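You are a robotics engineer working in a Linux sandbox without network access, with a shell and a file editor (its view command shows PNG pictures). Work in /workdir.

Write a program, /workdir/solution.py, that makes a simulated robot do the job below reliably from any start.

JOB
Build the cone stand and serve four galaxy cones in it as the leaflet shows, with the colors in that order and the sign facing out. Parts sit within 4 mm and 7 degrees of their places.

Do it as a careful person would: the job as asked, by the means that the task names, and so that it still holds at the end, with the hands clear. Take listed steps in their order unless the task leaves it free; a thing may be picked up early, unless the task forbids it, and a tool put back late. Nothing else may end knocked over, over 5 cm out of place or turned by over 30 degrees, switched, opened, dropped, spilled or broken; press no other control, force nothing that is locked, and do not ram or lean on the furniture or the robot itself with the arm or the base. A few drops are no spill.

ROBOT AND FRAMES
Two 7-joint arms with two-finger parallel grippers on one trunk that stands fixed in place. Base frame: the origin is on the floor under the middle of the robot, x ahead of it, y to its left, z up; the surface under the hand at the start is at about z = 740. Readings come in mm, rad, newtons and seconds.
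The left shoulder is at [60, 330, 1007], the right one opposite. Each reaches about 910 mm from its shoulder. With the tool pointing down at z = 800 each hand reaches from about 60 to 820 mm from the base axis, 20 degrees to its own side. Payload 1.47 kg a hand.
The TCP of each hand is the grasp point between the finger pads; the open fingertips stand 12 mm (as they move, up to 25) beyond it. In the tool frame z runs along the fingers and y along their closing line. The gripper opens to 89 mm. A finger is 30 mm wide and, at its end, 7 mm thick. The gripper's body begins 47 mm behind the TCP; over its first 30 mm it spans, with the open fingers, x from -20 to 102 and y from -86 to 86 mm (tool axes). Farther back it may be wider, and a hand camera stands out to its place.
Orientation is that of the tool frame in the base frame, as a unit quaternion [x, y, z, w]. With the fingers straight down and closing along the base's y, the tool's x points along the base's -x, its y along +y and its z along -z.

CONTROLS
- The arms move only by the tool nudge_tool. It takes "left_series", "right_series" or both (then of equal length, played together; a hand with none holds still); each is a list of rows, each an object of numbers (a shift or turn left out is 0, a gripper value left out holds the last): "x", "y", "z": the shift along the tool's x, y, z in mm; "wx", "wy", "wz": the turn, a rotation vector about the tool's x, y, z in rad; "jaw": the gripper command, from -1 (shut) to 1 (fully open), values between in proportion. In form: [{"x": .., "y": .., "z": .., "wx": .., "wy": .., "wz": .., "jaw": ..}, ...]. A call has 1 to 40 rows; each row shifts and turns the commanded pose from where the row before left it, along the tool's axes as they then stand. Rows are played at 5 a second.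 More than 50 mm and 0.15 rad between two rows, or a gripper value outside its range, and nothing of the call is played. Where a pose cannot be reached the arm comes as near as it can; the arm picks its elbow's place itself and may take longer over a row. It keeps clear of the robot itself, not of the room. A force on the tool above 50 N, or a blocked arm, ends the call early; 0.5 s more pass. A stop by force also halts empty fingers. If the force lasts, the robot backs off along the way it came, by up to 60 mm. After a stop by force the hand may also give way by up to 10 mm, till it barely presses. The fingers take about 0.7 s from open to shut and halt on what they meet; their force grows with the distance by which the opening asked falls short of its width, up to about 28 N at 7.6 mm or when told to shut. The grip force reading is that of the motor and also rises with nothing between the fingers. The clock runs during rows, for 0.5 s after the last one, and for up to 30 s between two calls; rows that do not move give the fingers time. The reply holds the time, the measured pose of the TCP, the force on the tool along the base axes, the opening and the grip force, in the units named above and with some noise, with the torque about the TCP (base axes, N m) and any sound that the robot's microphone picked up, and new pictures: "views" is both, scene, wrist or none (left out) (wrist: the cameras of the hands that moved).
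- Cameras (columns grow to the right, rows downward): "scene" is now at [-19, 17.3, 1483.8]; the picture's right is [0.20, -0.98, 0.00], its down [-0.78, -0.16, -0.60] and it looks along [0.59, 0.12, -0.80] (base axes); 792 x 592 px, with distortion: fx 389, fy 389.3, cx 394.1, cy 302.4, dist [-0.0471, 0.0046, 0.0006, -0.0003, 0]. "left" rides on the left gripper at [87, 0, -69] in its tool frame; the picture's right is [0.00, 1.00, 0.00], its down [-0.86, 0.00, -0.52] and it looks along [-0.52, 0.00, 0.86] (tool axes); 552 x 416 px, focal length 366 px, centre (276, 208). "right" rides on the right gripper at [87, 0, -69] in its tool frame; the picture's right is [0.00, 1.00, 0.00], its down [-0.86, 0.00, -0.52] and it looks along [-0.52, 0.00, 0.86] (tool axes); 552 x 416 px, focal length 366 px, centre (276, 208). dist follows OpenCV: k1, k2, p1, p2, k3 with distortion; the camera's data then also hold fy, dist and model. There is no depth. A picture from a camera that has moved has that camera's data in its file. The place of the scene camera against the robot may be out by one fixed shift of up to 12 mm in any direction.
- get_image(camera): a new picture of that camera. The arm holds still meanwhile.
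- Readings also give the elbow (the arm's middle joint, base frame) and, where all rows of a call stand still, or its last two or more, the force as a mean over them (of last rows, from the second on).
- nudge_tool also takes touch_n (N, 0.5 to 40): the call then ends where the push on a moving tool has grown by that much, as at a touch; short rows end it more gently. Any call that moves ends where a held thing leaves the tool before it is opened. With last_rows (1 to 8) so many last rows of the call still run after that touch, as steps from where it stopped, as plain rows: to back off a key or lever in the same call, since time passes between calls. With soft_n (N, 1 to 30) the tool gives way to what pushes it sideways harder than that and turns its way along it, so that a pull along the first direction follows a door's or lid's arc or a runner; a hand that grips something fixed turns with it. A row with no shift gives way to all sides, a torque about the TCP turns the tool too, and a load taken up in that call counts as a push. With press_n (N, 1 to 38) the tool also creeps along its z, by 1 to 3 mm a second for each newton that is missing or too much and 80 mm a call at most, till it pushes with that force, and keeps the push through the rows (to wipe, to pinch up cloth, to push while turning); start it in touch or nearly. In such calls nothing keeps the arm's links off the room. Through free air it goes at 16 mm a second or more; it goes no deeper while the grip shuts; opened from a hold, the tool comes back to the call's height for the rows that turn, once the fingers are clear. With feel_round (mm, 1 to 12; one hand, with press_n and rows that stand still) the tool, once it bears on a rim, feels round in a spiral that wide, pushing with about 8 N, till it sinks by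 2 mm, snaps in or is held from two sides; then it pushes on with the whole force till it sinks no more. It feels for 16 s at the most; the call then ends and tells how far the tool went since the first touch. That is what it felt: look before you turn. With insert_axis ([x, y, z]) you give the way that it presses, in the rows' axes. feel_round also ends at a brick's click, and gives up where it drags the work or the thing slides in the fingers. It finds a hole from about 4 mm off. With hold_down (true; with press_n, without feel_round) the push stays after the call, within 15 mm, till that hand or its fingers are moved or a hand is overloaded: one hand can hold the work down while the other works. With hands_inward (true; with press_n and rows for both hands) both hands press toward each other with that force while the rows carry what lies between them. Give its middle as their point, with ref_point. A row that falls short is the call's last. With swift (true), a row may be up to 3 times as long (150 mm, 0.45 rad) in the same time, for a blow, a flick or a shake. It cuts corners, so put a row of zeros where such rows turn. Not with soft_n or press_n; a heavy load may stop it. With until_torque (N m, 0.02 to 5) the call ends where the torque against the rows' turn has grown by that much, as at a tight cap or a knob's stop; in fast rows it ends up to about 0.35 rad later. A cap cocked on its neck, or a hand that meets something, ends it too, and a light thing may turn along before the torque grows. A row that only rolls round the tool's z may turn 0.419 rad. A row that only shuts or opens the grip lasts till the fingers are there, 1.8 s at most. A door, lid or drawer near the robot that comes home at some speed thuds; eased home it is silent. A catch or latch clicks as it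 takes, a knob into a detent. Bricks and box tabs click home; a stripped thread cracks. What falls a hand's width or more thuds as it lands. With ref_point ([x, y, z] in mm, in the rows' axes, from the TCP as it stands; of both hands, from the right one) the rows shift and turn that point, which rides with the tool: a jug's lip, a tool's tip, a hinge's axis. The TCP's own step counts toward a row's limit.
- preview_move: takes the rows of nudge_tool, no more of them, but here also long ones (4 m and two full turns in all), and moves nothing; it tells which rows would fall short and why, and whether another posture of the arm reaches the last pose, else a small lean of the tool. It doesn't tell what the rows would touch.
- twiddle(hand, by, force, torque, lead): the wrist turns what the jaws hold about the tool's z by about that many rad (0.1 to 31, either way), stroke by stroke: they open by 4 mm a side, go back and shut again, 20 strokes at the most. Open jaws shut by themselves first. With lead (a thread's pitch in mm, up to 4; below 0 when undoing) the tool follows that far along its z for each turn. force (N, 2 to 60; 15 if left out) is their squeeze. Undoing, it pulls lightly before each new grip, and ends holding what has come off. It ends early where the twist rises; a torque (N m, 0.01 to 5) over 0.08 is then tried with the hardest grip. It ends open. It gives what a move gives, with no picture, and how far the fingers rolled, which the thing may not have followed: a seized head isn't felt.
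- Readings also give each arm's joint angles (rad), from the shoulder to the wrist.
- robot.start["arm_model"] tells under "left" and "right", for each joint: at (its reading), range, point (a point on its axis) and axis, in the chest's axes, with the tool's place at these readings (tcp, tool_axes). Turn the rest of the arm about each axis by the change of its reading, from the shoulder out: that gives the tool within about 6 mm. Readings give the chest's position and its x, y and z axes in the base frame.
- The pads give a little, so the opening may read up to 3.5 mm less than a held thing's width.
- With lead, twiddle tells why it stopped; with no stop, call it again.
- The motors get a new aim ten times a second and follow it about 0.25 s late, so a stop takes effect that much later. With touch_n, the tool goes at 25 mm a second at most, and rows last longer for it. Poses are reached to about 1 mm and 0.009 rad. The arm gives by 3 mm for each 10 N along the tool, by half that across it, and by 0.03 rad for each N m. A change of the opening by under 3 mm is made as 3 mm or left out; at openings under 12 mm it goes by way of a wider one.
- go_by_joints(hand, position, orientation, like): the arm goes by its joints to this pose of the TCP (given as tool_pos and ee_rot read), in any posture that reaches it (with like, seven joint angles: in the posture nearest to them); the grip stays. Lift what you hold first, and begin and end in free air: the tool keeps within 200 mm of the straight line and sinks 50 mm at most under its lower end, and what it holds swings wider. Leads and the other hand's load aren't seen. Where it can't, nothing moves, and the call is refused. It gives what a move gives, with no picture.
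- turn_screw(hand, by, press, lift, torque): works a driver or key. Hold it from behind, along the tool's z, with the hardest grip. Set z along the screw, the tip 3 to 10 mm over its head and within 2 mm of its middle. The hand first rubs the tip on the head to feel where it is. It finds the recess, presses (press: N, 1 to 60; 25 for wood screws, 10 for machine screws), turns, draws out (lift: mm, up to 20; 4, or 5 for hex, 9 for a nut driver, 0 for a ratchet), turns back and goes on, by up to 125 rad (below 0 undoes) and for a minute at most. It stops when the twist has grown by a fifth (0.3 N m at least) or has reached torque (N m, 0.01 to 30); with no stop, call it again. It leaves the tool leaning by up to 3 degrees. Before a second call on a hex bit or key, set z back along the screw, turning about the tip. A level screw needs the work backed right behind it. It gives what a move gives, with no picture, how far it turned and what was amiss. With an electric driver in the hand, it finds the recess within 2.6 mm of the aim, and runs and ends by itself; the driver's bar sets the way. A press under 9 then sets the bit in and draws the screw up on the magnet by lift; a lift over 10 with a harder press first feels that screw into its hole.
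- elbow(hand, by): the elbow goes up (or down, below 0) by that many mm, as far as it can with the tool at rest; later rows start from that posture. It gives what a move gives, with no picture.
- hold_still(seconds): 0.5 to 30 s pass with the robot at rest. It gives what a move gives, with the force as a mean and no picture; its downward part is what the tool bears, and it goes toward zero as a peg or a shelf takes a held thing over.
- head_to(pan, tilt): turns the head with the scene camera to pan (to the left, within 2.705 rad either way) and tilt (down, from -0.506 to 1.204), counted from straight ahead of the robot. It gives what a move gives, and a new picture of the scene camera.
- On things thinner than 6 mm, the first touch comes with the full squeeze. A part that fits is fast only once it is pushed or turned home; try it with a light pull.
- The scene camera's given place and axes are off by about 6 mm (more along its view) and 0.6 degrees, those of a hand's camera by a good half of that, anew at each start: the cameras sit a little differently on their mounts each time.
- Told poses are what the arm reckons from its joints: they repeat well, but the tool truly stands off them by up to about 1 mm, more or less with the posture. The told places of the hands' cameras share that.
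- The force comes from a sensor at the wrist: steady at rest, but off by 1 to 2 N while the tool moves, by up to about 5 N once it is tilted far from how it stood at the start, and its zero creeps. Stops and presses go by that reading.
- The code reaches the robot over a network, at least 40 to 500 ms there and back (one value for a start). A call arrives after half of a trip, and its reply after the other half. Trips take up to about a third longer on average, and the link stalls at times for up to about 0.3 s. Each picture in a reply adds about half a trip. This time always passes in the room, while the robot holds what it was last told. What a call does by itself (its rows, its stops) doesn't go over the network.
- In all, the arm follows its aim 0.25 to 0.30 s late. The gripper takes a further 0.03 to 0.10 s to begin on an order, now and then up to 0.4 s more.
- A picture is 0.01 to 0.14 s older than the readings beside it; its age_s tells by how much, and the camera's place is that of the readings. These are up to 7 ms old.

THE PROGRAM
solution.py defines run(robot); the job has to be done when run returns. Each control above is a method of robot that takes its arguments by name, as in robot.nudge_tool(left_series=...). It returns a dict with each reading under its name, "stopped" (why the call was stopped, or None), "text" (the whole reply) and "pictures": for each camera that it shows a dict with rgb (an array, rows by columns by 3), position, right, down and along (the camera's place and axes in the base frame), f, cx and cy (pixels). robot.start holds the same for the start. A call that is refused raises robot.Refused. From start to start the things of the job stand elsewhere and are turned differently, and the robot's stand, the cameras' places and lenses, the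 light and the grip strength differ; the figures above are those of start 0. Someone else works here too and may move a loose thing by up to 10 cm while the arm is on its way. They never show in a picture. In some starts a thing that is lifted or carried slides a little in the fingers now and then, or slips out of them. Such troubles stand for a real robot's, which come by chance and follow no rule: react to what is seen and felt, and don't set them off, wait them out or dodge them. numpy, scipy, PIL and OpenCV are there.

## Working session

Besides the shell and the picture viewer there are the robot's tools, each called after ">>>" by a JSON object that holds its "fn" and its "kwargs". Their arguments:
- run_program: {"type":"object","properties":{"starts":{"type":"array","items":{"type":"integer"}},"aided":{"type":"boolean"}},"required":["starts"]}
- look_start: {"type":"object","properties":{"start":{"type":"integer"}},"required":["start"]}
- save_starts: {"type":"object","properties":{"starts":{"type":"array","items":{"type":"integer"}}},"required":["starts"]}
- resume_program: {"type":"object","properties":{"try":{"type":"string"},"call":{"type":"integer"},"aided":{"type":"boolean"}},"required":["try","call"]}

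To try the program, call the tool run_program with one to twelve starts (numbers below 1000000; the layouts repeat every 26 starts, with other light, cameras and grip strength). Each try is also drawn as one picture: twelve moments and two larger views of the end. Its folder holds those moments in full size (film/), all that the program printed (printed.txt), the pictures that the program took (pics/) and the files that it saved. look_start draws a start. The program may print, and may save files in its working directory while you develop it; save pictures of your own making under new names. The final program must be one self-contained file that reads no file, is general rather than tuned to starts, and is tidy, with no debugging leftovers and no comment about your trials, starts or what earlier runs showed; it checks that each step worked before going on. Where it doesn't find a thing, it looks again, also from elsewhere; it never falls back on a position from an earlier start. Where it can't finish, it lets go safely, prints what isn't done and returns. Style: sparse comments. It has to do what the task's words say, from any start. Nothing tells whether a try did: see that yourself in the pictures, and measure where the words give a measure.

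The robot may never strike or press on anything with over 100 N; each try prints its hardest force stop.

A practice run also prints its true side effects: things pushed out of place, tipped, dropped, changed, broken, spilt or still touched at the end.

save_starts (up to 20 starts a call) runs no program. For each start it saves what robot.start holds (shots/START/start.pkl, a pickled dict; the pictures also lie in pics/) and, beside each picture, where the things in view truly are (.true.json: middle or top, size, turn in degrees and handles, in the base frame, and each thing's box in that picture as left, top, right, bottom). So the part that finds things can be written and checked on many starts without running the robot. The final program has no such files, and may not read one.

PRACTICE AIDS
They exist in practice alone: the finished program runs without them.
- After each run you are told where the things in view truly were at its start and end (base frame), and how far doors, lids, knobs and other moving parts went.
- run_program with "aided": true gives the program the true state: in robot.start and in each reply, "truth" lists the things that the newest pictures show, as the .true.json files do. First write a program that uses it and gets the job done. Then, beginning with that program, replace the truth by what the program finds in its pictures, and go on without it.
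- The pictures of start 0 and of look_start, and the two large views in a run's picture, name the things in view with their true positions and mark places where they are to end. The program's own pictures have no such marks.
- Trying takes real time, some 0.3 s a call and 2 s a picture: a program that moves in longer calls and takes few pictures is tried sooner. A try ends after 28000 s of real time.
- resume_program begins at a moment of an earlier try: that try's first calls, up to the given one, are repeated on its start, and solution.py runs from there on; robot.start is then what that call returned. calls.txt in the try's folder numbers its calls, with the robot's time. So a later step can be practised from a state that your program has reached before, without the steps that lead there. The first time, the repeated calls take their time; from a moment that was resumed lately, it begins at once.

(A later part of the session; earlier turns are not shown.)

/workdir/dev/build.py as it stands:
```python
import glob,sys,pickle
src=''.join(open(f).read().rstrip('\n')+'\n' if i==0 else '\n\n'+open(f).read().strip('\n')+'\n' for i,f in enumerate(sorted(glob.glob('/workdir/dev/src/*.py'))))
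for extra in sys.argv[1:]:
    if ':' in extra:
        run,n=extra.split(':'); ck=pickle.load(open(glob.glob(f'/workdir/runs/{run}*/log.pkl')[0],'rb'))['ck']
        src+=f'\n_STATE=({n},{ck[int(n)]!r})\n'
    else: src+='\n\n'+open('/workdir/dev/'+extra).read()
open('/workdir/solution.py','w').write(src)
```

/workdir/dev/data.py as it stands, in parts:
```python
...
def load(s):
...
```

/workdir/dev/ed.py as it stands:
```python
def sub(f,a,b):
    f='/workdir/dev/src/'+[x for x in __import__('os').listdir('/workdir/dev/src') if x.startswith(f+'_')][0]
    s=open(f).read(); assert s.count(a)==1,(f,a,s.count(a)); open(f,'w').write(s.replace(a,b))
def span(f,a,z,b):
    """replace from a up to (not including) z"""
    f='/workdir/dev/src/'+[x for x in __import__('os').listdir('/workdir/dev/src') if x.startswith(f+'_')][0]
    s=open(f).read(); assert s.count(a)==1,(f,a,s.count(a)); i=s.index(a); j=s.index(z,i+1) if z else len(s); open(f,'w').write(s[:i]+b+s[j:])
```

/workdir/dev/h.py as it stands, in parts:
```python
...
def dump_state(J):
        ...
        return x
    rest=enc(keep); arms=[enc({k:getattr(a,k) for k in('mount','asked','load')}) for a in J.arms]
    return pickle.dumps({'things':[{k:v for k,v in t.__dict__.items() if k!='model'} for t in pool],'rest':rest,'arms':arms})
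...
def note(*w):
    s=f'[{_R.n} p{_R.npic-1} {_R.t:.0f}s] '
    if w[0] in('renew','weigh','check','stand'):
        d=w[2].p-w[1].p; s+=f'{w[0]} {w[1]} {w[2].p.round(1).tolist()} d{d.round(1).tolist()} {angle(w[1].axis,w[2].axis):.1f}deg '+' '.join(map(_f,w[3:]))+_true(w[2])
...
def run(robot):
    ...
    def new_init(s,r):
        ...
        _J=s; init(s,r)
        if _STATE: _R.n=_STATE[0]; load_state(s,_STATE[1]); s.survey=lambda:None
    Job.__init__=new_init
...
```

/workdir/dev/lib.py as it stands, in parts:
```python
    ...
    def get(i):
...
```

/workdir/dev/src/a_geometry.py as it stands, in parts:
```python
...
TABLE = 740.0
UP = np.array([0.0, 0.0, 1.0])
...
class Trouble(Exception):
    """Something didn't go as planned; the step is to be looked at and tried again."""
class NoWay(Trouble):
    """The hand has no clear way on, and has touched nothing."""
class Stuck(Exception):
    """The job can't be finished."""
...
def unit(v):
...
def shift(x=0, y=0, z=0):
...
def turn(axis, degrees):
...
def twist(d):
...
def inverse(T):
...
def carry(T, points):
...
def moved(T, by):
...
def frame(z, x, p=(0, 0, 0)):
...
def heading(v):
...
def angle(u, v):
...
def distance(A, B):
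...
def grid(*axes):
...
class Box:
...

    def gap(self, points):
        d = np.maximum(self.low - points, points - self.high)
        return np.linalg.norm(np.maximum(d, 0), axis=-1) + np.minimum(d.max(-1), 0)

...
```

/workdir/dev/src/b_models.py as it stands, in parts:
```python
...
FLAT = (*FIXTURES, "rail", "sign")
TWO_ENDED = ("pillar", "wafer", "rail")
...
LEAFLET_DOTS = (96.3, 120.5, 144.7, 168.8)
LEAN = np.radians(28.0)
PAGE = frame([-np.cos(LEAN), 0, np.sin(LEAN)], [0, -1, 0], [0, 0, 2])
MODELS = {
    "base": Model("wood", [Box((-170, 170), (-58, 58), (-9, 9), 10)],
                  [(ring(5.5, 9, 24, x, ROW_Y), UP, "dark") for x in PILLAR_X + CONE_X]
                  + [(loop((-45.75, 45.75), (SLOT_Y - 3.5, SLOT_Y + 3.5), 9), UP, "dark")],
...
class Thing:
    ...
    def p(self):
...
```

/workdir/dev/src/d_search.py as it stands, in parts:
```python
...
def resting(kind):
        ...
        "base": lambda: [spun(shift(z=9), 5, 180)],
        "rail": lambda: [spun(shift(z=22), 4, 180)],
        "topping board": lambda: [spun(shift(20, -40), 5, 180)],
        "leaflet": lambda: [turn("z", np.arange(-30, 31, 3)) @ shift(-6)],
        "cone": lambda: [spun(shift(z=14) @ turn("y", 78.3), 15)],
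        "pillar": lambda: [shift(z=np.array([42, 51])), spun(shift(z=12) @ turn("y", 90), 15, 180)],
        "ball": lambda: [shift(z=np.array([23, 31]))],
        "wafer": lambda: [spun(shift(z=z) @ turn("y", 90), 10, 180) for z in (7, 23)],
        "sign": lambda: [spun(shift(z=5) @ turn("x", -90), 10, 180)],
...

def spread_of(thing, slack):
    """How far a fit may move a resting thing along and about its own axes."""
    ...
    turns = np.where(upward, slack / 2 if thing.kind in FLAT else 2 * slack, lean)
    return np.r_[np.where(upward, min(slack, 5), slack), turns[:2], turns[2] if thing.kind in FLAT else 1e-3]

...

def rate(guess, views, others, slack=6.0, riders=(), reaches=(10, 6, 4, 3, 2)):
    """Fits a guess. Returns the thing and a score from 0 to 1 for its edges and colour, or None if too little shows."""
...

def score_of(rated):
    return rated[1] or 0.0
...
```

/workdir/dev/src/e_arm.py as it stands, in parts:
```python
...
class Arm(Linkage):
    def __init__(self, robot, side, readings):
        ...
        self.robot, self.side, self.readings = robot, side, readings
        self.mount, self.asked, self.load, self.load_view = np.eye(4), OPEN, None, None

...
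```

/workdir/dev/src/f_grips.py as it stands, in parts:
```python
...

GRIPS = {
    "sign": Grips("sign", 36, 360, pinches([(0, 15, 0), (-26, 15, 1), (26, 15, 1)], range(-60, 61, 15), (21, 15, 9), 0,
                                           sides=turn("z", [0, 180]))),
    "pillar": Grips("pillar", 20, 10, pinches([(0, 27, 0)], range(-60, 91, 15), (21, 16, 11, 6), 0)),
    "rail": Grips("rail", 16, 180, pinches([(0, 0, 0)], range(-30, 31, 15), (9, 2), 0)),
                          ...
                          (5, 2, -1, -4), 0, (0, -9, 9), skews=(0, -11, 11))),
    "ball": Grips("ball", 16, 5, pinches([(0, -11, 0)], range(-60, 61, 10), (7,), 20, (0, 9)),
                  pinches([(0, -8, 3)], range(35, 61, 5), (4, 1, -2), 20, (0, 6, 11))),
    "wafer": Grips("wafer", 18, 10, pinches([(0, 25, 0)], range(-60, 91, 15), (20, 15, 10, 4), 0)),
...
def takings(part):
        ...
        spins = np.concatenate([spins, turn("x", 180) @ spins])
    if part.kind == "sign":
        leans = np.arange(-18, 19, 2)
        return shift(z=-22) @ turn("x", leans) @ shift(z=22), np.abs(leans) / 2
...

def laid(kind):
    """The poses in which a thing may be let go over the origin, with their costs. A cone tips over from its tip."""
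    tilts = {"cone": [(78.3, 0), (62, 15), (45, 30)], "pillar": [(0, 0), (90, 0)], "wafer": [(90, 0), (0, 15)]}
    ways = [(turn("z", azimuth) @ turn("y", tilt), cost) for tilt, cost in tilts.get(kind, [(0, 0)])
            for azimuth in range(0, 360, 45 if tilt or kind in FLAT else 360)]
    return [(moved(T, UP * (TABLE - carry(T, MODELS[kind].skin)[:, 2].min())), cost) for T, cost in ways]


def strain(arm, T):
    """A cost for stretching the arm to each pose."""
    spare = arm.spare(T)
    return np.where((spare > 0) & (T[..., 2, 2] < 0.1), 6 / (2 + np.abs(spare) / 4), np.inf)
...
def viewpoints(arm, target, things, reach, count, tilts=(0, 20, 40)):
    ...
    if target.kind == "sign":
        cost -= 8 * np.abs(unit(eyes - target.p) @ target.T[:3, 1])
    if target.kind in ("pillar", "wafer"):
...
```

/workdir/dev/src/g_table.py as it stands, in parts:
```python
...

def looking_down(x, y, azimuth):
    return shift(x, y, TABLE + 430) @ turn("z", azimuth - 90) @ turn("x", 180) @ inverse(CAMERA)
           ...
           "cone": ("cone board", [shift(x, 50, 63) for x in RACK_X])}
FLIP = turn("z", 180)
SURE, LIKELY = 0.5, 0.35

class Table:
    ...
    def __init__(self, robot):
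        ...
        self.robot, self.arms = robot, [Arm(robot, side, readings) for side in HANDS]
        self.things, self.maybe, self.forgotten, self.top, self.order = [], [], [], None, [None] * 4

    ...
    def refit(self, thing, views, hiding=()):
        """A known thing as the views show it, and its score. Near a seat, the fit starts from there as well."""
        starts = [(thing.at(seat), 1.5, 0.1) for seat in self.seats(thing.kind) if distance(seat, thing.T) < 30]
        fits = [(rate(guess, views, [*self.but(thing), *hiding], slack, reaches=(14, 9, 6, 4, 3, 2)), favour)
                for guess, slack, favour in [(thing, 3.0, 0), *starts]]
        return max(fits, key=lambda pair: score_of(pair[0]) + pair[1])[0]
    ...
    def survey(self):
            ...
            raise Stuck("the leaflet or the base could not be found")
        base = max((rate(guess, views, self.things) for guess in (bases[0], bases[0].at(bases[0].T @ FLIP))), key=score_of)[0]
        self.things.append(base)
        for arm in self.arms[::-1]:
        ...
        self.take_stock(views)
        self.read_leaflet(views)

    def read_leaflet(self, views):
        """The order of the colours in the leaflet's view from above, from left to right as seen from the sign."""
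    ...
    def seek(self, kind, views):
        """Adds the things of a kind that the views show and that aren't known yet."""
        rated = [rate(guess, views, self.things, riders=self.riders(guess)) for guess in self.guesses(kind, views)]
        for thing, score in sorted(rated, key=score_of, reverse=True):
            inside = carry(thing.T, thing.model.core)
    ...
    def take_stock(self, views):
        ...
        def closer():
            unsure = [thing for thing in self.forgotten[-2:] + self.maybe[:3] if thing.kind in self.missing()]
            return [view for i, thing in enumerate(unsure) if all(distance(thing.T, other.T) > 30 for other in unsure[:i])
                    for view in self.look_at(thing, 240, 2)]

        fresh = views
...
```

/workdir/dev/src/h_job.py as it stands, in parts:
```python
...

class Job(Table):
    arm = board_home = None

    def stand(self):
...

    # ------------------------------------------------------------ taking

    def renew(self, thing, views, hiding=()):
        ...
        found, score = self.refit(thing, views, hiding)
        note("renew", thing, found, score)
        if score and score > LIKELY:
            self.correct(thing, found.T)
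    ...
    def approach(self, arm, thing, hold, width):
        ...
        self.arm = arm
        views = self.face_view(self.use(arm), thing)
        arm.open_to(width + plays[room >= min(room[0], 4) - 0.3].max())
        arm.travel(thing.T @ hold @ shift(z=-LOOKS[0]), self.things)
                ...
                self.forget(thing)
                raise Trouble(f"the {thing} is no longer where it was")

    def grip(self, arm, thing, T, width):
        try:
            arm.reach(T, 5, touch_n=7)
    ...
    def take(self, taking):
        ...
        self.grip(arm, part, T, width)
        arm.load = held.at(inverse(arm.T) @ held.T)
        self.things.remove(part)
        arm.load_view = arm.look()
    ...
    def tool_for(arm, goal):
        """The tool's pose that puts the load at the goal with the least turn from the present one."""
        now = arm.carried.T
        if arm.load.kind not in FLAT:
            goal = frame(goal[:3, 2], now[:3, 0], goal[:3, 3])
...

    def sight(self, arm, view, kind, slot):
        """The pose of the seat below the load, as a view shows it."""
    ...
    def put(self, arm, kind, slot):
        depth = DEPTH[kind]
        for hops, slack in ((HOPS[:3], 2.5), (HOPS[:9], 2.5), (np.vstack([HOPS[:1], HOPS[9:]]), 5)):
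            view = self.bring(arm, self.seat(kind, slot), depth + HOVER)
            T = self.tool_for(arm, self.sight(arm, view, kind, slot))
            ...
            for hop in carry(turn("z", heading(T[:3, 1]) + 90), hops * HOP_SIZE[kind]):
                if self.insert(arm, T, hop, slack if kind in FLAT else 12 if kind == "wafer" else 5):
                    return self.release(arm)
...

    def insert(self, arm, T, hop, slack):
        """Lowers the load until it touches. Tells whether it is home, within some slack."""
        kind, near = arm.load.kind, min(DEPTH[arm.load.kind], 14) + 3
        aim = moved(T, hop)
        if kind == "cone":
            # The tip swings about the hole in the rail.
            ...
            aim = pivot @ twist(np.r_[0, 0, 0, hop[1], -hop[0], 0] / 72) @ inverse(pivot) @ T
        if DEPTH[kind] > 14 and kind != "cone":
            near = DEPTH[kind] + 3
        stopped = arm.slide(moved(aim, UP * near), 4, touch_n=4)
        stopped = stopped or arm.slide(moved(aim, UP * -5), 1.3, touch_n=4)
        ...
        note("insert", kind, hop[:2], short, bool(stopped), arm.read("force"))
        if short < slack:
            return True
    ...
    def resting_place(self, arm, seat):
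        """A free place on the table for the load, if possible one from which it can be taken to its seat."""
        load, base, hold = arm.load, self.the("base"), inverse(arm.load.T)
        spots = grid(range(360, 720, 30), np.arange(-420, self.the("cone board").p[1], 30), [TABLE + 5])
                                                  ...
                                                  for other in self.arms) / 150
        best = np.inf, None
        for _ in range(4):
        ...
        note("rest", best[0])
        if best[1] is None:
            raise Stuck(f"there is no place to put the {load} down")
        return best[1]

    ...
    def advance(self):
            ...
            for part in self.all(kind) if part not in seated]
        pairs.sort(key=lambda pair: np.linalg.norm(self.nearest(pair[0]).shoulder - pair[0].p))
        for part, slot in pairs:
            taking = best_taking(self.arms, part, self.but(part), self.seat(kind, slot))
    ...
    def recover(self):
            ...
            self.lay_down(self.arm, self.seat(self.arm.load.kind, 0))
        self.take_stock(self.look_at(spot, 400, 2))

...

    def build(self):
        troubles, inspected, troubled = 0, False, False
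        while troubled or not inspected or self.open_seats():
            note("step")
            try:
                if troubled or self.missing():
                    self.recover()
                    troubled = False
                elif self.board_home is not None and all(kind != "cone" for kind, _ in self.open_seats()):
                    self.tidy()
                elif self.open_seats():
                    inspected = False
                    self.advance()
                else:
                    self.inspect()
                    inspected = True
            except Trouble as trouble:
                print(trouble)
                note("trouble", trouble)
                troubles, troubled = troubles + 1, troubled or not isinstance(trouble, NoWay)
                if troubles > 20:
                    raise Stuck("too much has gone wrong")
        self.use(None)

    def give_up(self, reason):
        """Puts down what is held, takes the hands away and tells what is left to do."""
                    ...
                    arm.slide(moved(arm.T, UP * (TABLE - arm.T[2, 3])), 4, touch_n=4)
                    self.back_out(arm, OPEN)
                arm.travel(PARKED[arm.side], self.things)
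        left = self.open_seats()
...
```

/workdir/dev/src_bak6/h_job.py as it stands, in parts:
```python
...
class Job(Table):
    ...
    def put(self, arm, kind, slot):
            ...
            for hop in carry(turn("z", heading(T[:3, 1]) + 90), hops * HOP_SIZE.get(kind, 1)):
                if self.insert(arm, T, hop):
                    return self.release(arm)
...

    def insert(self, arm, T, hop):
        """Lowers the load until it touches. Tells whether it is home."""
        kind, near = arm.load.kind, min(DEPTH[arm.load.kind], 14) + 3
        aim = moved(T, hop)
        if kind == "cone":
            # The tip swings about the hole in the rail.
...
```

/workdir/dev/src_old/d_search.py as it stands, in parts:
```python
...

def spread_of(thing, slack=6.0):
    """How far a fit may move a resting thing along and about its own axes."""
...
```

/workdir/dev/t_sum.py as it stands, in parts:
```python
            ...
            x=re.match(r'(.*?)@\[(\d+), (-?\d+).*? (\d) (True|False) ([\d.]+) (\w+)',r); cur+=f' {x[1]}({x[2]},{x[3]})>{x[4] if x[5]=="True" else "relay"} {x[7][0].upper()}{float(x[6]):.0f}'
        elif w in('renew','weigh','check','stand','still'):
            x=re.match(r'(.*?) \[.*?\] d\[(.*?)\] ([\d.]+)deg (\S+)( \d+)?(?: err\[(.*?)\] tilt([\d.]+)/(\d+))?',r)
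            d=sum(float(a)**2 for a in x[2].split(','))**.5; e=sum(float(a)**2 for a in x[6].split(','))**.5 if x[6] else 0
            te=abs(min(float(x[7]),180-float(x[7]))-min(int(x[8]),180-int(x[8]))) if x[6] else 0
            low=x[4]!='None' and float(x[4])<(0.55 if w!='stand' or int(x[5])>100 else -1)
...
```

View /tmp/a.png

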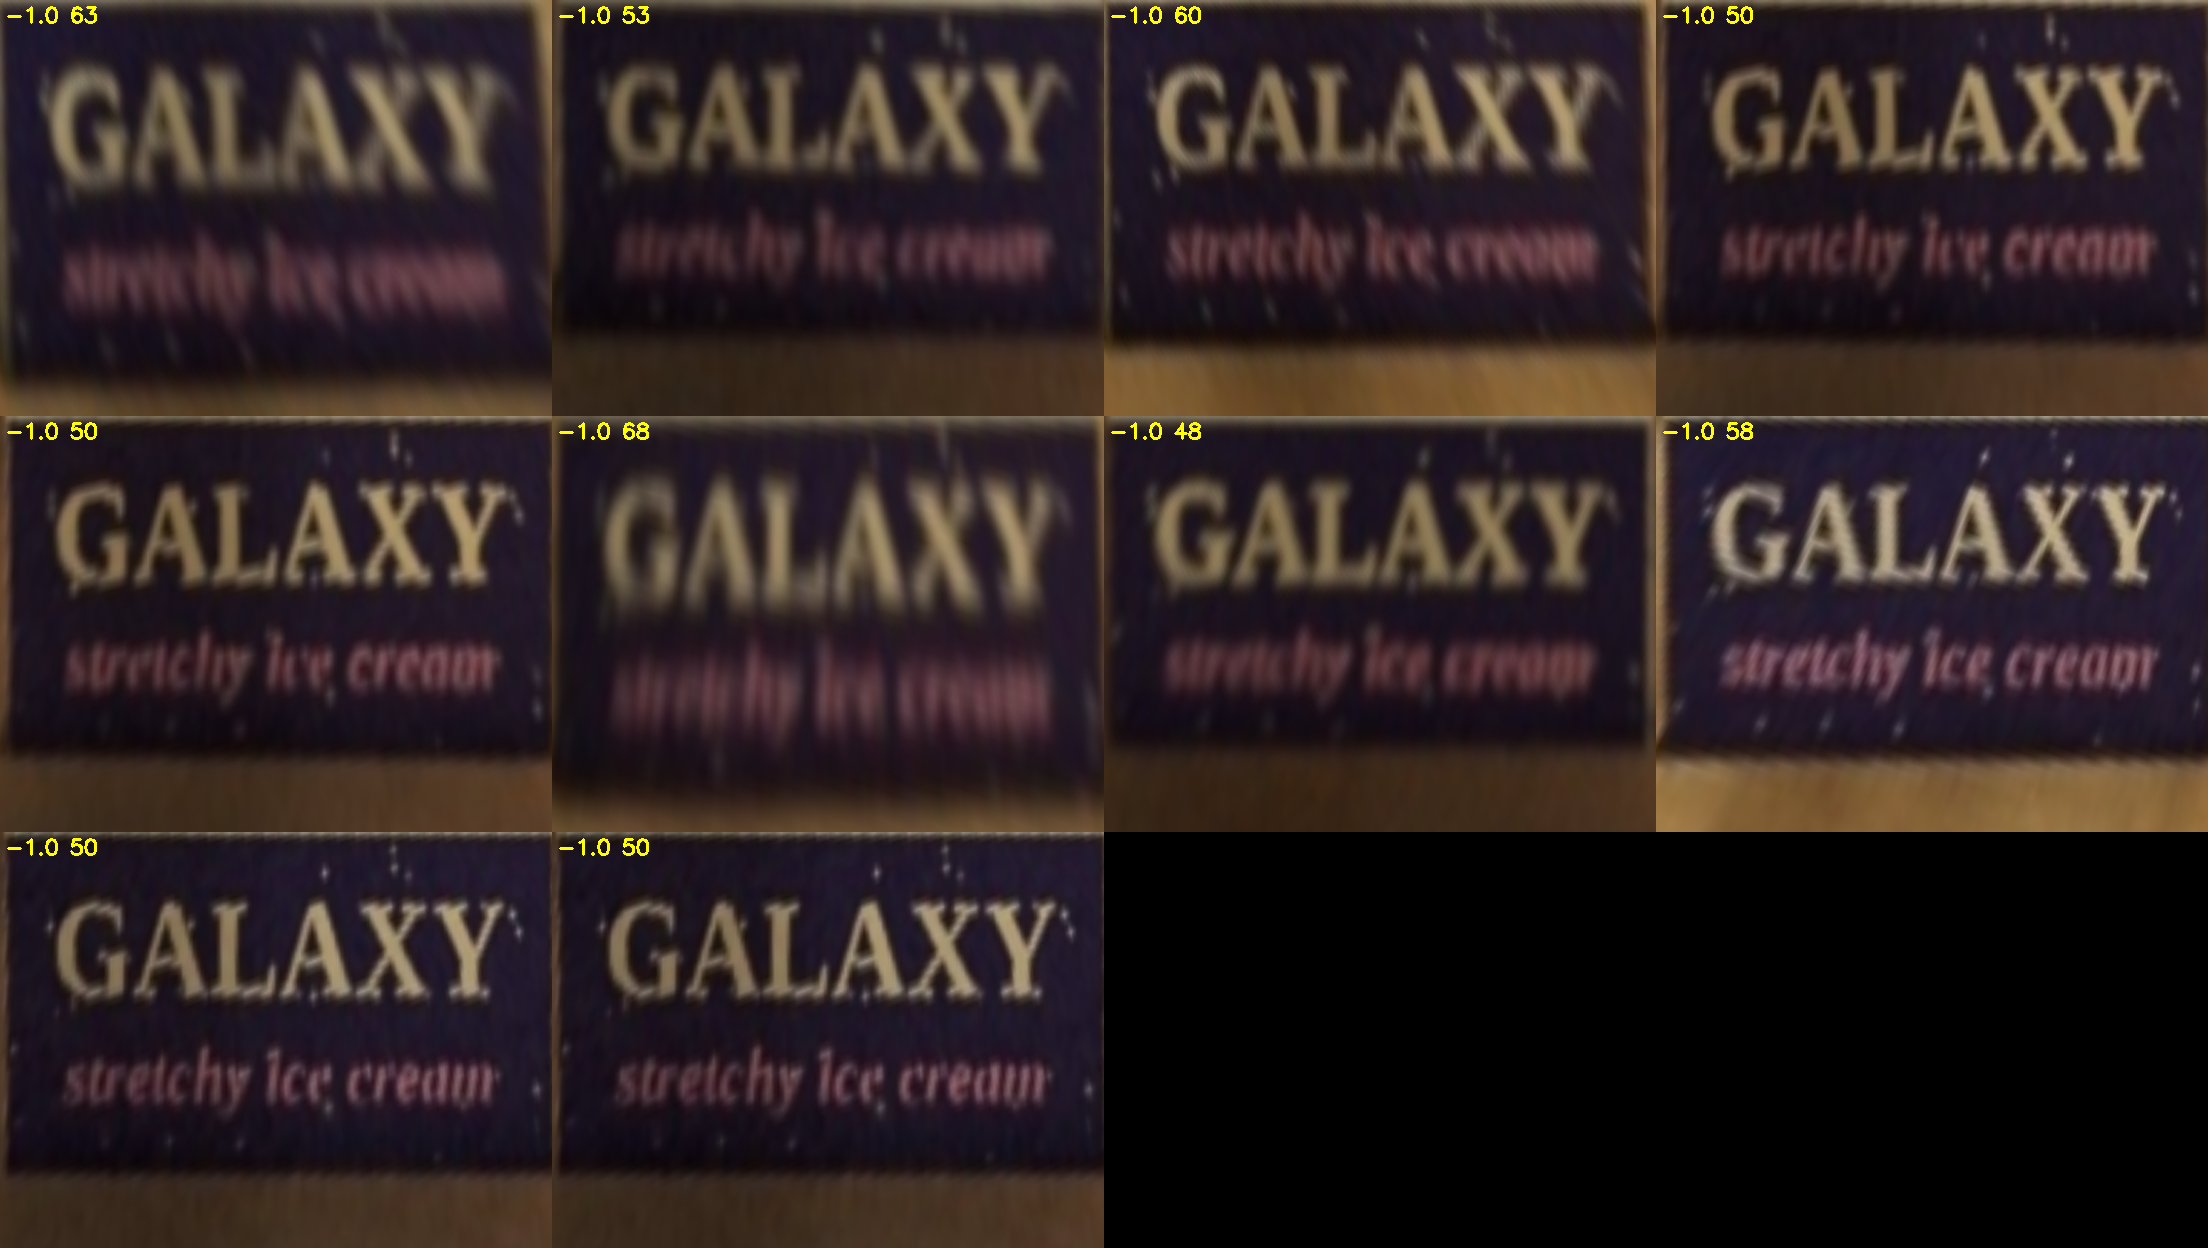

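```bash
cd /workdir/dev; export OMP_NUM_THREADS=1 OPENBLAS_NUM_THREADS=1; cat > e1.py <<'E'
from ed import *
# ---- search
sub('d','"rail": lambda: [spun(shift(z=22), 4, 180)],','"rail": lambda: [spun(shift(z=z), 4, 180) for z in (6, 22)],')
sub('d','"cone": lambda: [spun(shift(z=14) @ turn("y", 78.3), 15)],','"cone": lambda: [spun(shift(z=14) @ turn("y", 78.3), 15), shift(z=[57.5]) @ turn("x", 180)],')
sub('d','for z in (7, 23)],','for z in (6, 14, 23)],')
sub('d','''    return np.r_[np.where(upward, min(slack, 5), slack), turns[:2]''','''    height = 1 if thing.kind == "sign" else min(slack, 5)
    return np.r_[np.where(upward, height, slack), turns[:2]''')
span('d','def rate(','def score_of','''def read_sign(sign, views, others):
    """The sign's pose turned so that its bright word is high up on its front. A face that doesn't show may be that."""
    def boldness(way):
        facing = [view for view in views if angle(view.T[:3, 3] - way.p, -way.T[:3, 1]) < 70]
        upper, lower = [tints_on(way, grid(range(-36, 37, 3), [-3], up * np.array([9, 12, 15])), facing, others)
                        if facing else [] for up in (1, -1)]
        return upper[:, 2].mean() - lower[:, 2].mean() if min(len(upper), len(lower)) > 30 else 0.4

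    return max([sign, *(sign.at(sign.T @ turn(axis, 180)) for axis in "xyz")], key=boldness)


def rate(guess, views, others, spread, riders=(), reaches=(10, 6, 4, 3, 2)):
    """Fits a guess. Returns the thing and a score from 0 to 1 for its edges and colour, or None if too little shows."""
    thing, share, count = fit(guess, views, spread, others, reaches, riders)
    if count < 40:
        return guess, None
    if thing.model.cue != "any":
        inside = tints_on(thing, thing.model.core, views, others, thing.model.cue) > 0
        if thing.kind == "cone":
            inside |= tints_on(thing, thing.model.core, views, others, "dark") > 5.5
        share *= min(1, (inside.sum() + 1) / (0.7 * len(inside) + 1))
    if thing.kind == "wafer" and abs(thing.axis[2]) < 0.7:
        share *= min(1, 3 * striping(thing.T[None], views, [view.free for view in views])[0])
    return read_sign(thing, views, others) if thing.kind == "sign" else thing, share


def tumble(guess, views, others):
    """Like rate, but from many starts, for a part that may lie any way on or against something."""
    kind, random = guess.kind, np.random.default_rng(0)
    near = sorted((view for view in views if outline(guess, view, others)), key=lambda view: distance(view.T, guess.T))[:4]
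    if len(near) < 2:
        return guess, None
    lean = 90 if kind == "ball" else np.degrees(12 / guess.model.radius)
    scatter = np.r_[[1 if kind == "ball" else 7] * 3, 20 if kind in FLAT else lean, lean, lean * (kind in FLAT)]
    spread, best = np.r_[8, 8, 8, np.clip(scatter[3:], 1e-3, 20)], (guess, 0)
    for size in np.tile([0.5, 1, 1, 2], 20):
        d = random.normal(size=6) * scatter * size
        tried = rate(guess.at(best[0].T @ twist(np.r_[d[:3], np.radians(d[3:])])), near, others, spread)
        if carry(tried[0].T, guess.model.shell)[:, 2].min() > TABLE - 5:
            best = max(best, tried, key=score_of)
    T = best[0].T if kind in FLAT else frame(best[0].axis, guess.T[:3, 0], best[0].p)
    found, score = rate(guess.at(T), views, others, spread / 4)
    note("tumble", guess, found, score)
    return found, score - 0.03 if score and score > 0.65 else None


''')
# ---- grips
span('f','    "sign": Grips(','    "pillar": Grips','''    "sign": Grips("sign", 36, 360, by_faces(turn("z", [0, 180])),
                  by_faces(turn("z", [0, 180]) @ turn("x", 180))
                  + pinches([(28, 0, 3)], (0, -10, -20, -30), (2, 0, -2, -4, -6), -15,
                            sides=(turn("x", [[90], [-90]]) @ turn("z", [0, 180])).reshape(-1, 4, 4))),
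''')
sub('f','''GRIPS = {''','''def by_faces(sides):
    return pinches([(0, 15, 0), (-26, 15, 1), (26, 15, 1)], range(-60, 61, 15), (21, 15, 9), 0, sides=sides)


GRIPS = {''')
sub('f','''range(-60, 61, 10), (7,), 20, (0, 9)),
                  pinches([(0, -8, 3)], range(35, 61, 5), (4, 1, -2), 20, (0, 6, 11))),''','''range(-60, 91, 10), (7,), 20, (0, 9)),
                  pinches([(0, -8, 3)], range(35, 61, 5), (4, 1, -2), 20, (0, 6, 11))
                  + pinches([(0, -8, 0)], range(100, 281, 10), (7,), 0)),''')
sub('f','''    if part.kind == "sign":
        leans''','''    if part.kind == "sign" and part.axis[2] > 0.94:
        leans''')
span('f','def laid(kind):','def strain','''def laid(kind):
    """The poses in which a thing may be let go over the origin, with their costs. A cone tips over from its tip, and
    the sign can stand on an end."""
    tilts = {"cone": [(78.3, 0), (62, 15), (45, 30)], "pillar": [(0, 0), (90, 0)], "wafer": [(90, 0), (0, 15)],
             "ball": [(0, 0), (42, 2), (110, 6)], "sign": [(0, 0), (90, 1), (-90, 1)]}
    ways = [(turn("z", azimuth) @ turn("y", tilt), cost) for tilt, cost in tilts.get(kind, [(0, 0)])
            for azimuth in range(0, 360, 45 if tilt or kind in FLAT else 360)]
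    return [(moved(T, UP * (TABLE - carry(T, MODELS[kind].skin)[:, 2].min())), cost) for T, cost in ways]


''')
sub('f','cost -= 8 * np.abs(unit(eyes - target.p) @ target.T[:3, 1])','cost += 8 * unit(eyes - target.p) @ target.T[:3, 1]')
# ---- table
sub('g','''        fits = [(rate(guess, views, [*self.but(thing), *hiding], slack, reaches=(14, 9, 6, 4, 3, 2)), favour)
                for guess, slack, favour in [(thing, 3.0, 0), *starts]]''','''        others = [*self.but(thing), *hiding]
        fits = [(rate(guess, views, others, spread_of(guess, slack), reaches=(14, 9, 6, 4, 3, 2)), favour)
                for guess, slack, favour in [(thing, 3.0, 0), *starts]]''')
sub('g','''        base = max((rate(guess, views, self.things) for guess in (bases[0], bases[0].at(bases[0].T @ FLIP))), key=score_of)[0]
''','''        guesses = bases[0], bases[0].at(bases[0].T @ FLIP)
        base = max((rate(guess, views, self.things, spread_of(guess)) for guess in guesses), key=score_of)[0]
''')
sub('d','def spread_of(thing, slack):','def spread_of(thing, slack=6.0):')
sub('g','''        rated = [rate(guess, views, self.things, riders=self.riders(guess)) for guess in self.guesses(kind, views)]
''','''        rated = [rate(guess, views, self.things, spread_of(guess), self.riders(guess)) for guess in self.guesses(kind, views)]
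        if self.begun and kind in SEATS:
            likeliest = apart([thing for thing, _ in sorted(filter(score_of, rated), key=score_of, reverse=True)])[:3]
            rated += [tumble(thing, views, self.things) for thing in likeliest]
''')
sub('g','''            unsure = [thing for thing in self.forgotten[-2:] + self.maybe[:3] if thing.kind in self.missing()]
            return [view for i, thing in enumerate(unsure) if all(distance(thing.T, other.T) > 30 for other in unsure[:i])
                    for view in self.look_at(thing, 240, 2)]
''','''            unsure = [thing for thing in self.forgotten[-2:] + self.maybe if thing.kind in self.missing()]
            return [view for thing in apart(unsure)[:3] for view in self.look_at(thing, 240, 2)]
''')
sub('g','''def looking_down''','''def apart(things):
    """The things without those that are at the place of an earlier one."""
    return [thing for i, thing in enumerate(things) if all(distance(thing.T, other.T) > 30 for other in things[:i])]


def looking_down''')
sub('g','self.things, self.maybe, self.forgotten, self.top, self.order = [], [], [], None, [None] * 4','''self.things, self.maybe, self.forgotten = [], [], []
        self.top, self.order, self.begun = None, [None] * 4, False''')
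sub('g','''        self.read_leaflet(views)
''','''        self.read_leaflet(views)
        self.begun = True
''')
# ---- job
sub('h','''        note("renew", thing, found, score)
''','''        if score is not None and score < 0.65 and thing.kind in SEATS:
            found, score = max((found, score), tumble(found, views, [*self.but(thing), *hiding]), key=score_of)
        note("renew", thing, found, score)
''')
sub('h','''        views = self.face_view(self.use(arm), thing)
''','''        planned, views = thing.T, self.face_view(self.use(arm), thing)
''')
sub('h','''                raise Trouble(f"the {thing} is no longer where it was")
''','''                raise Trouble(f"the {thing} is no longer where it was")
            if angle(thing.T[:3, :3].T, planned[:3, :3].T).max() > 20 or distance(thing.T, planned) > 25:
                raise NoWay(f"the {thing} lies otherwise than it seemed")
''')
sub('h','''        arm.load = held.at(inverse(arm.T) @ held.T)
''','''        arm.load, arm.source = held.at(inverse(arm.T) @ held.T), held.T
''')
sub('e','''        self.mount, self.asked, self.load, self.load_view = np.eye(4), OPEN, None, None''','''        self.mount, self.asked = np.eye(4), OPEN
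        self.load = self.load_view = self.source = None''')
span('h','''        depth = DEPTH[kind]
        for hops''','''            view = self.bring''','''        depth = DEPTH[kind]
        for hops in [HOPS[:3], HOPS[:9], np.vstack([HOPS[:1], HOPS[9:]])][:1 if kind == "ball" else 3]:
''')
sub('h','if self.insert(arm, T, hop, slack if kind in FLAT else 12 if kind == "wafer" else 5):','if self.insert(arm, T, hop):')
sub('h','''    def insert(self, arm, T, hop, slack):
        """Lowers the load until it touches. Tells whether it is home, within some slack."""
        kind, near = arm.load.kind, min(DEPTH[arm.load.kind], 14) + 3
        aim = moved(T, hop)
''','''    def insert(self, arm, T, hop):
        """Lowers the load until it touches. Tells whether it is home."""
        kind = arm.load.kind
        aim, near = moved(T, hop), 17 if kind == "cone" else DEPTH[kind] + 3
''')
sub('h','''        if DEPTH[kind] > 14 and kind != "cone":
            near = DEPTH[kind] + 3
''','')
sub('h','if short < slack:','if short < SLACK[kind]:')
sub('h','''

class Job''','''
# A part that stops no higher than this above its seat has gone in.
SLACK = {"sign": 6, "pillar": 4.5, "rail": 3, "cone": 5, "ball": 4.5, "wafer": 12}


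class Job''')
sub('h','''        """A free place on the table for the load, if possible one from which it can be taken to its seat."""''','''        """A free place on the table for the load, if possible one from which it can be taken to its seat. Failing
        any, the place that it came from."""''')
sub('h','load, base, hold = arm.load, self.the("base"), inverse(arm.load.T)','load, hold = arm.load, inverse(arm.load.T)')
sub('h','best = np.inf, None','best = np.inf, arm.source')
sub('h','''        if best[1] is None:
            raise Stuck(f"there is no place to put the {load} down")
''','')
sub('h','''        pairs.sort(key=lambda pair: np.linalg.norm(self.nearest(pair[0]).shoulder - pair[0].p))
''','''        pairs.sort(key=lambda pair: (not self.on_stand(pair[0]), np.linalg.norm(self.nearest(pair[0]).shoulder - pair[0].p)))
''')
sub('h','''    # ------------------------------------------------------------ taking
''','''    def on_stand(self, part):
        return self.the("base").gap(np.r_[part.p[:2], TABLE + 9]) < 10

    # ------------------------------------------------------------ taking
''')
sub('h','self.take_stock(self.look_at(spot, 400, 2))','self.take_stock(self.look_at(spot, 360, 3))')
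span('h','    def build(self):','    def give_up','''    def build(self):
        inspected = troubled = False
        for _ in range(MOST_STEPS):
            note("step")
            try:
                if troubled or self.missing():
                    self.recover()
                    troubled = False
                elif self.board_home is not None and all(kind != "cone" for kind, _ in self.open_seats()):
                    self.tidy()
                elif self.open_seats():
                    inspected = False
                    self.advance()
                elif not inspected:
                    self.inspect()
                    inspected = True
                else:
                    return self.use(None)
            except Trouble as trouble:
                print(trouble)
                note("trouble", trouble)
                troubled = troubled or not isinstance(trouble, NoWay)
        raise Stuck("too much has gone wrong")

''')
sub('h','''

class Job''','''
MOST_STEPS = 80


class Job''')
sub('h','''                    self.back_out(arm, OPEN)
                arm.travel''','''                    self.back_out(arm, arm.gap + 8)
                arm.travel''')
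E
python3 e1.py; sed -i "s/for k in('mount','asked','load')/for k in('mount','asked','load','source')/; s/if w\[0\] in('renew','weigh','check','stand'):/if w[0] in('renew','weigh','check','stand','tumble'):/; s/s.survey=lambda:None/s.survey=lambda:None; s.begun=True/" h.py; sed -i "s/elif w in('renew','weigh','check','stand','still'):/elif w in('renew','weigh','check','stand','still','tumble'):/; s/te=abs(min(float(x\[7\]),180-float(x\[7\]))-min(int(x\[8\]),180-int(x\[8\]))) if x\[6\] else 0/te=(abs(float(x[7])-int(x[8])) if re.search('ball|cone',x[1]) else abs(min(float(x[7]),180-float(x[7]))-min(int(x[8]),180-int(x[8])))) if x[6] else 0/" t_sum.py
cat > t_tmp.py <<'E'
from t_ball import *
print({k:(len(g.T),g.firm.sum()) for k,g in GRIPS.items()})
for run,ps,V,t,oth in sets():
    t0=time.time(); g=Thing('ball',shift(*np.array(t['centre'])+[3,-2,2])); g,s0=rate(g,V,oth,spread_of(g))
    f,s=tumble(g,V,oth)
    print(ps,t['tilt'],'%.2f'%s0,s,'tilt %.0f az %.0f err %.1f'%(angle(f.axis,UP),heading(f.axis),np.linalg.norm(f.p-t['centre'])),'%.1fs'%(time.time()-t0))
E
python3 t_tmp.py
```

```text
{'sign': (372, np.int64(154)), 'pillar': (44, np.int64(44)), 'rail': (10, np.int64(10)), 'cone': (4342, np.int64(55)), 'ball': (105, np.int64(32)), 'wafer': (44, np.int64(44)), 'cone board': (18, np.int64(18))}
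(96, 97) 116 0.54 0.9125287356321838 tilt 113 az 117 err 1.3 2.5s
(112, 113) 116 0.51 0.8352173913043478 tilt 116 az 116 err 1.2 2.8s
(96, 97, 112, 113) 116 0.46 0.8627444794952681 tilt 116 az 115 err 1.4 4.9s
(119, 120) 116 0.41 0.7986852589641434 tilt 118 az 82 err 0.8 2.7s
(117, 118, 119, 120, 121, 122) 116 0.32 0.7681029810298102 tilt 117 az 81 err 1.1 5.0s
(118, 119) 149 0.57 0.9139252336448598 tilt 147 az 137 err 1.3 2.7s
(121, 122) 149 0.58 0.8729126213592233 tilt 148 az 136 err 1.3 2.6s
(120, 123, 127) 149 0.43 0.7283892617449664 tilt 148 az 138 err 1.1 4.7s
(130, 133, 136, 143) 149 0.39 0.7514070351758794 tilt 150 az 136 err 0.7 6.2s
(141, 142) 149 0.55 0.8340776699029125 tilt 150 az 137 err 1.1 2.7s
```

```bash
cd /workdir/dev; export OMP_NUM_THREADS=1 OPENBLAS_NUM_THREADS=1; cat > e1.py <<'E'
from ed import *
sub('b','''    def gap(self, points):
        local = (points - self.p)''','''    def alike(self, T):
        """Of the poses in which the thing looks as it does at T, the one that is turned most like its own."""
        if self.kind in TWO_ENDED and T[:3, 2] @ self.axis < 0:
            T = T @ turn("x", 180)
        if self.kind == "rail" and T[:3, 0] @ self.T[:3, 0] < 0:
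            T = T @ FLIP
        return T if self.kind in FLAT else frame(T[:3, 2], self.T[:3, 0], T[:3, 3])

    def gap(self, points):
        local = (points - self.p)''')
sub('g','FLIP = turn("z", 180)\n','')
sub('b','LEAN = np.radians(28.0)','FLIP = turn("z", 180)\nLEAN = np.radians(28.0)')
sub('d','''    T = best[0].T if kind in FLAT else frame(best[0].axis, guess.T[:3, 0], best[0].p)
    found, score = rate(guess.at(T), views''','''    found, score = rate(guess.at(guess.alike(best[0].T)), views''')
sub('g','''starts = [(thing.at(seat), 1.5, 0.1) for seat in self.seats(thing.kind) if distance(seat, thing.T) < 30]''','''starts = [(thing.at(thing.alike(seat)), 1.5, 0.1) for seat in self.seats(thing.kind) if distance(seat, thing.T) < 30]''')
span('h','''        now = arm.carried.T
''','    def sight','''        return arm.carried.alike(goal) @ inverse(arm.load.T)

''')
E
python3 e1.py; cat > x2.py <<'E'
# practice only: lets go of parts on purpose, to practise finding and regripping them
_DROP={'rng':None,'left':dict(DROPS),'seen':0}
_follow=Arm.follow
def follow(s,poses,**o):
    D=_DROP
    if D['rng'] is None: D['rng']=np.random.default_rng(int(s.T[0,3]*10)+SEED)
    if s.load and D['left'].get(s.load.kind,0)>0 and D.get('armed') and len(poses)>6:
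        lift='touch_n' in o
        if not lift or D['rng'].random()<P_LIFT:
            D['armed']=False; D['left'][s.load.kind]-=1; k=len(poses)-1 if lift else int(D['rng'].uniform(0.1,0.9)*len(poses))
            _follow(s,poses[:k]); note('DROP',s.carried); load,s.load,asked=s.load,None,s.asked
            s.open_to(s.gap+10); s.load=load; s.open_to(asked)
            s.open_to(0)
    return _follow(s,poses,**o)
Arm.follow=follow
_take=Job.take
def take(J,t):
    n=sum(p.kind==t.part.kind for p in J.seated())
    if _DROP.get('last')!=(t.part.kind,n): _DROP['armed']=True
    _DROP['last']=(t.part.kind,n); _take(J,t)
Job.take=take
_adv=Job.advance
def adv(J):
    if J.open_seats()[0][0]==UNTIL: raise SystemExit
    _adv(J)
Job.advance=adv
_build=Job.build
def build(J):
    J.arm=J.arm or J.arms[0]
    try: _build(J)
    except SystemExit: J.use(None)
Job.build=build
E
cat > mk.sh <<'E'
#!/bin/bash
# mk.sh "{'ball':4}" UNTIL P_LIFT SEED [RUN:CALL]
cd /workdir/dev; echo "DROPS,UNTIL,P_LIFT,SEED=$1,'$2',$3,$4" > cfg.py; python3 build.py h.py cfg.py x2.py $5
E
chmod +x mk.sh; ./mk.sh "{'sign':1,'pillar':2,'rail':1}" cone 0.3 0
```

```text
(no output)
```

>>> {"fn": "run_program", "kwargs": {"starts": [31,35,37,40], "aided": true}}

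```text
start 31: the program ran to its end; ended at 260 s after 121 calls; force stops 0; side effects: none; picture: runs/036_start31/film.png
truly, at the start (base frame, mm): cone stand base middle [450.0, 120.0, 749.0], turned -175.0 degrees; galaxy sign middle [797.0, -165.0, 772.0], turned -90.0 degrees; stand pillar middle [593.0, 5.0, 782.0], turned 86.0 degrees; stand pillar middle [494.0, -6.0, 782.0], turned -73.0 degrees; holed rail middle [651.0, 421.0, 764.0], turned 0.0 degrees; waffle cone middle [532.0, 595.0, 754.0], turned 114.0 degrees; blue ice cream ball middle [890.0, -202.0, 762.0], turned -159.0 degrees; wafer roll middle [616.0, -198.0, 783.0], turned -90.0 degrees; waffle cone middle [360.0, 377.0, 754.0], turned -79.0 degrees; pink ice cream ball middle [692.0, -264.0, 762.0], turned -7.0 degrees; wafer roll middle [652.0, -198.0, 783.0], turned -90.0 degrees; waffle cone middle [601.0, 323.0, 754.0], turned 16.0 degrees; black ice cream ball middle [721.0, -85.0, 771.0], turned 82.0 degrees; wafer roll middle [688.0, -198.0, 783.0], turned -90.0 degrees; waffle cone middle [745.0, 583.0, 754.0], turned 108.0 degrees; purple ice cream ball middle [638.0, -101.0, 771.0], turned -105.0 degrees
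truly, at the end (base frame, mm): cone stand base middle [450.0, 120.0, 749.0], turned -175.0 degrees; galaxy sign middle [560.0, 118.0, 784.0], turned -152.0 degrees; stand pillar middle [593.0, 5.0, 782.0], turned 86.0 degrees; stand pillar middle [494.0, -6.0, 782.0], turned -73.0 degrees; holed rail middle [651.0, 421.0, 764.0], turned 0.0 degrees; waffle cone middle [532.0, 595.0, 754.0], turned 114.0 degrees; blue ice cream ball middle [890.0, -202.0, 762.0], turned -159.0 degrees; wafer roll middle [616.0, -198.0, 783.0], turned -90.0 degrees; waffle cone middle [360.0, 377.0, 754.0], turned -79.0 degrees; pink ice cream ball middle [692.0, -264.0, 762.0], turned -7.0 degrees; wafer roll middle [652.0, -198.0, 783.0], turned -90.0 degrees; waffle cone middle [601.0, 323.0, 754.0], turned 16.0 degrees; black ice cream ball middle [721.0, -85.0, 771.0], turned 82.0 degrees; wafer roll middle [688.0, -198.0, 783.0], turned -90.0 degrees; waffle cone middle [745.0, 583.0, 754.0], turned 108.0 degrees; purple ice cream ball middle [638.0, -101.0, 771.0], turned -105.0 degrees
the sign is no longer in the right hand
The job is not finished: no hand can get at the sign.
Not in place: sign 1, pillar 1, pillar 2, rail 1, cone 1, cone 2, cone 3, cone 4, ball 1, ball 2, ball 3, ball 4, wafer 1, wafer 2, wafer 3, wafer 4

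start 35: the program ran to its end; ended at 463 s after 243 calls; force stops 0; side effects: none; picture: runs/036_start35/film.png
truly, at the start (base frame, mm): cone stand base middle [531.0, 202.0, 749.0], turned -173.0 degrees; galaxy sign middle [797.0, -215.0, 772.0], turned -90.0 degrees; stand pillar middle [603.0, -308.0, 782.0], turned 77.0 degrees; stand pillar middle [895.0, -259.0, 782.0], turned -136.0 degrees; holed rail middle [651.0, 371.0, 764.0], turned 0.0 degrees; waffle cone middle [362.0, 465.0, 754.0], turned -22.0 degrees; blue ice cream ball middle [688.0, -105.0, 766.0], turned 158.0 degrees; wafer roll middle [616.0, -248.0, 783.0], turned -90.0 degrees; waffle cone middle [523.0, 542.0, 754.0], turned 91.0 degrees; pink ice cream ball middle [451.0, 60.0, 762.0], turned -128.0 degrees; wafer roll middle [652.0, -248.0, 783.0], turned -90.0 degrees; waffle cone middle [900.0, 493.0, 754.0], turned 20.0 degrees; black ice cream ball middle [696.0, 61.0, 762.0], turned 169.0 degrees; wafer roll middle [688.0, -248.0, 783.0], turned -90.0 degrees; waffle cone middle [705.0, 555.0, 754.0], turned -45.0 degrees; purple ice cream ball middle [403.0, -197.0, 762.0], turned 49.0 degrees
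truly, at the end (base frame, mm): cone stand base middle [531.0, 202.0, 749.0], turned -173.0 degrees; galaxy sign middle [526.0, 244.0, 779.0], turned -173.0 degrees; stand pillar middle [734.0, 55.0, 751.0], turned -31.0 degrees; stand pillar middle [680.0, 205.0, 791.0], turned -99.0 degrees; holed rail middle [651.0, 371.0, 764.0], turned 0.0 degrees; waffle cone middle [362.0, 465.0, 754.0], turned -22.0 degrees; blue ice cream ball middle [688.0, -105.0, 766.0], turned 158.0 degrees; wafer roll middle [616.0, -248.0, 783.0], turned -90.0 degrees; waffle cone middle [523.0, 542.0, 754.0], turned 91.0 degrees; pink ice cream ball middle [451.0, 60.0, 762.0], turned -128.0 degrees; wafer roll middle [652.0, -248.0, 783.0], turned -90.0 degrees; waffle cone middle [900.0, 493.0, 754.0], turned 20.0 degrees; black ice cream ball middle [696.0, 61.0, 762.0], turned 169.0 degrees; wafer roll middle [688.0, -248.0, 783.0], turned -90.0 degrees; waffle cone middle [705.0, 555.0, 754.0], turned -45.0 degrees; purple ice cream ball middle [403.0, -197.0, 762.0], turned 49.0 degrees
the sign is no longer in the right hand
the pillar is no longer in the right hand
The job is not finished: no hand can get at the pillar.
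Not in place: pillar 2, rail 1, cone 1, cone 2, cone 3, cone 4, ball 1, ball 2, ball 3, ball 4, wafer 1, wafer 2, wafer 3, wafer 4

start 37: the program ran to its end; ended at 244 s after 123 calls; force stops 0; side effects: none; picture: runs/036_start37/film.png
truly, at the start (base frame, mm): cone stand base middle [659.0, 193.0, 749.0], turned -80.0 degrees; galaxy sign middle [797.0, -115.0, 772.0], turned -90.0 degrees; stand pillar middle [490.0, -212.0, 782.0], turned 70.0 degrees; stand pillar middle [413.0, 32.0, 782.0], turned -129.0 degrees; holed rail middle [651.0, 471.0, 764.0], turned 0.0 degrees; waffle cone middle [311.0, 287.0, 754.0], turned 111.0 degrees; blue ice cream ball middle [492.0, 152.0, 762.0], turned 130.0 degrees; wafer roll middle [616.0, -148.0, 783.0], turned -90.0 degrees; waffle cone middle [527.0, 328.0, 754.0], turned -42.0 degrees; pink ice cream ball middle [638.0, -205.0, 762.0], turned 18.0 degrees; wafer roll middle [652.0, -148.0, 783.0], turned -90.0 degrees; waffle cone middle [889.0, 525.0, 754.0], turned 30.0 degrees; black ice cream ball middle [898.0, -134.0, 762.0], turned 39.0 degrees; wafer roll middle [688.0, -148.0, 783.0], turned -90.0 degrees; waffle cone middle [590.0, 646.0, 754.0], turned -116.0 degrees; purple ice cream ball middle [384.0, -114.0, 762.0], turned 48.0 degrees
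truly, at the end (base frame, mm): cone stand base middle [659.0, 193.0, 749.0], turned -80.0 degrees; galaxy sign middle [674.0, 100.0, 784.0], turned -84.0 degrees; stand pillar middle [490.0, -212.0, 782.0], turned 70.0 degrees; stand pillar middle [413.0, 32.0, 782.0], turned -129.0 degrees; holed rail middle [651.0, 471.0, 764.0], turned 0.0 degrees; waffle cone middle [311.0, 287.0, 754.0], turned 111.0 degrees; blue ice cream ball middle [492.0, 152.0, 762.0], turned 130.0 degrees; wafer roll middle [616.0, -148.0, 783.0], turned -90.0 degrees; waffle cone middle [527.0, 328.0, 754.0], turned -42.0 degrees; pink ice cream ball middle [638.0, -205.0, 762.0], turned 18.0 degrees; wafer roll middle [652.0, -148.0, 783.0], turned -90.0 degrees; waffle cone middle [889.0, 525.0, 754.0], turned 30.0 degrees; black ice cream ball middle [898.0, -134.0, 762.0], turned 39.0 degrees; wafer roll middle [688.0, -148.0, 783.0], turned -90.0 degrees; waffle cone middle [590.0, 646.0, 754.0], turned -116.0 degrees; purple ice cream ball middle [384.0, -114.0, 762.0], turned 48.0 degrees
the sign is no longer in the right hand
The job is not finished: no hand can get at the sign.
Not in place: sign 1, pillar 1, pillar 2, rail 1, cone 1, cone 2, cone 3, cone 4, ball 1, ball 2, ball 3, ball 4, wafer 1, wafer 2, wafer 3, wafer 4

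start 40: the program ran to its end; ended at 335 s after 152 calls; force stops 0; side effects: none; picture: runs/036_start40/film.png
truly, at the start (base frame, mm): cone stand base middle [631.0, 100.0, 749.0], turned -88.0 degrees; galaxy sign middle [797.0, -215.0, 772.0], turned -90.0 degrees; stand pillar middle [662.0, -294.0, 782.0], turned 5.0 degrees; stand pillar middle [889.0, -160.0, 782.0], turned 77.0 degrees; holed rail middle [651.0, 371.0, 764.0], turned 0.0 degrees; waffle cone middle [784.0, 539.0, 761.0], turned -155.0 degrees; blue ice cream ball middle [611.0, -182.0, 771.0], turned 51.0 degrees; wafer roll middle [616.0, -248.0, 783.0], turned -90.0 degrees; waffle cone middle [643.0, 556.0, 754.0], turned 68.0 degrees; pink ice cream ball middle [506.0, 172.0, 762.0], turned 28.0 degrees; wafer roll middle [652.0, -248.0, 783.0], turned -90.0 degrees; waffle cone middle [419.0, 401.0, 754.0], turned -163.0 degrees; black ice cream ball middle [476.0, 78.0, 762.0], turned -28.0 degrees; wafer roll middle [688.0, -248.0, 783.0], turned -90.0 degrees; waffle cone middle [762.0, 470.0, 803.0], turned -90.0 degrees; purple ice cream ball middle [430.0, -92.0, 762.0], turned 117.0 degrees
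truly, at the end (base frame, mm): cone stand base middle [631.0, 100.0, 749.0], turned -88.0 degrees; galaxy sign middle [662.0, 45.0, 761.0], turned -84.0 degrees; stand pillar middle [662.0, -294.0, 782.0], turned 5.0 degrees; stand pillar middle [889.0, -160.0, 782.0], turned 77.0 degrees; holed rail middle [651.0, 371.0, 764.0], turned 0.0 degrees; waffle cone middle [784.0, 539.0, 761.0], turned -155.0 degrees; blue ice cream ball middle [611.0, -182.0, 771.0], turned 51.0 degrees; wafer roll middle [616.0, -248.0, 783.0], turned -90.0 degrees; waffle cone middle [643.0, 556.0, 754.0], turned 68.0 degrees; pink ice cream ball middle [506.0, 172.0, 762.0], turned 28.0 degrees; wafer roll middle [652.0, -248.0, 783.0], turned -90.0 degrees; waffle cone middle [419.0, 401.0, 754.0], turned -163.0 degrees; black ice cream ball middle [476.0, 78.0, 762.0], turned -28.0 degrees; wafer roll middle [688.0, -248.0, 783.0], turned -90.0 degrees; waffle cone middle [762.0, 470.0, 803.0], turned -90.0 degrees; purple ice cream ball middle [430.0, -92.0, 762.0], turned 117.0 degrees
the sign is no longer in the right hand
the sign is no longer in the right hand
The job is not finished: no hand can get at the sign.
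Not in place: sign 1, pillar 1, pillar 2, rail 1, cone 1, cone 2, cone 3, cone 4, ball 1, ball 2, ball 3, ball 4, wafer 1, wafer 2, wafer 3, wafer 4
```

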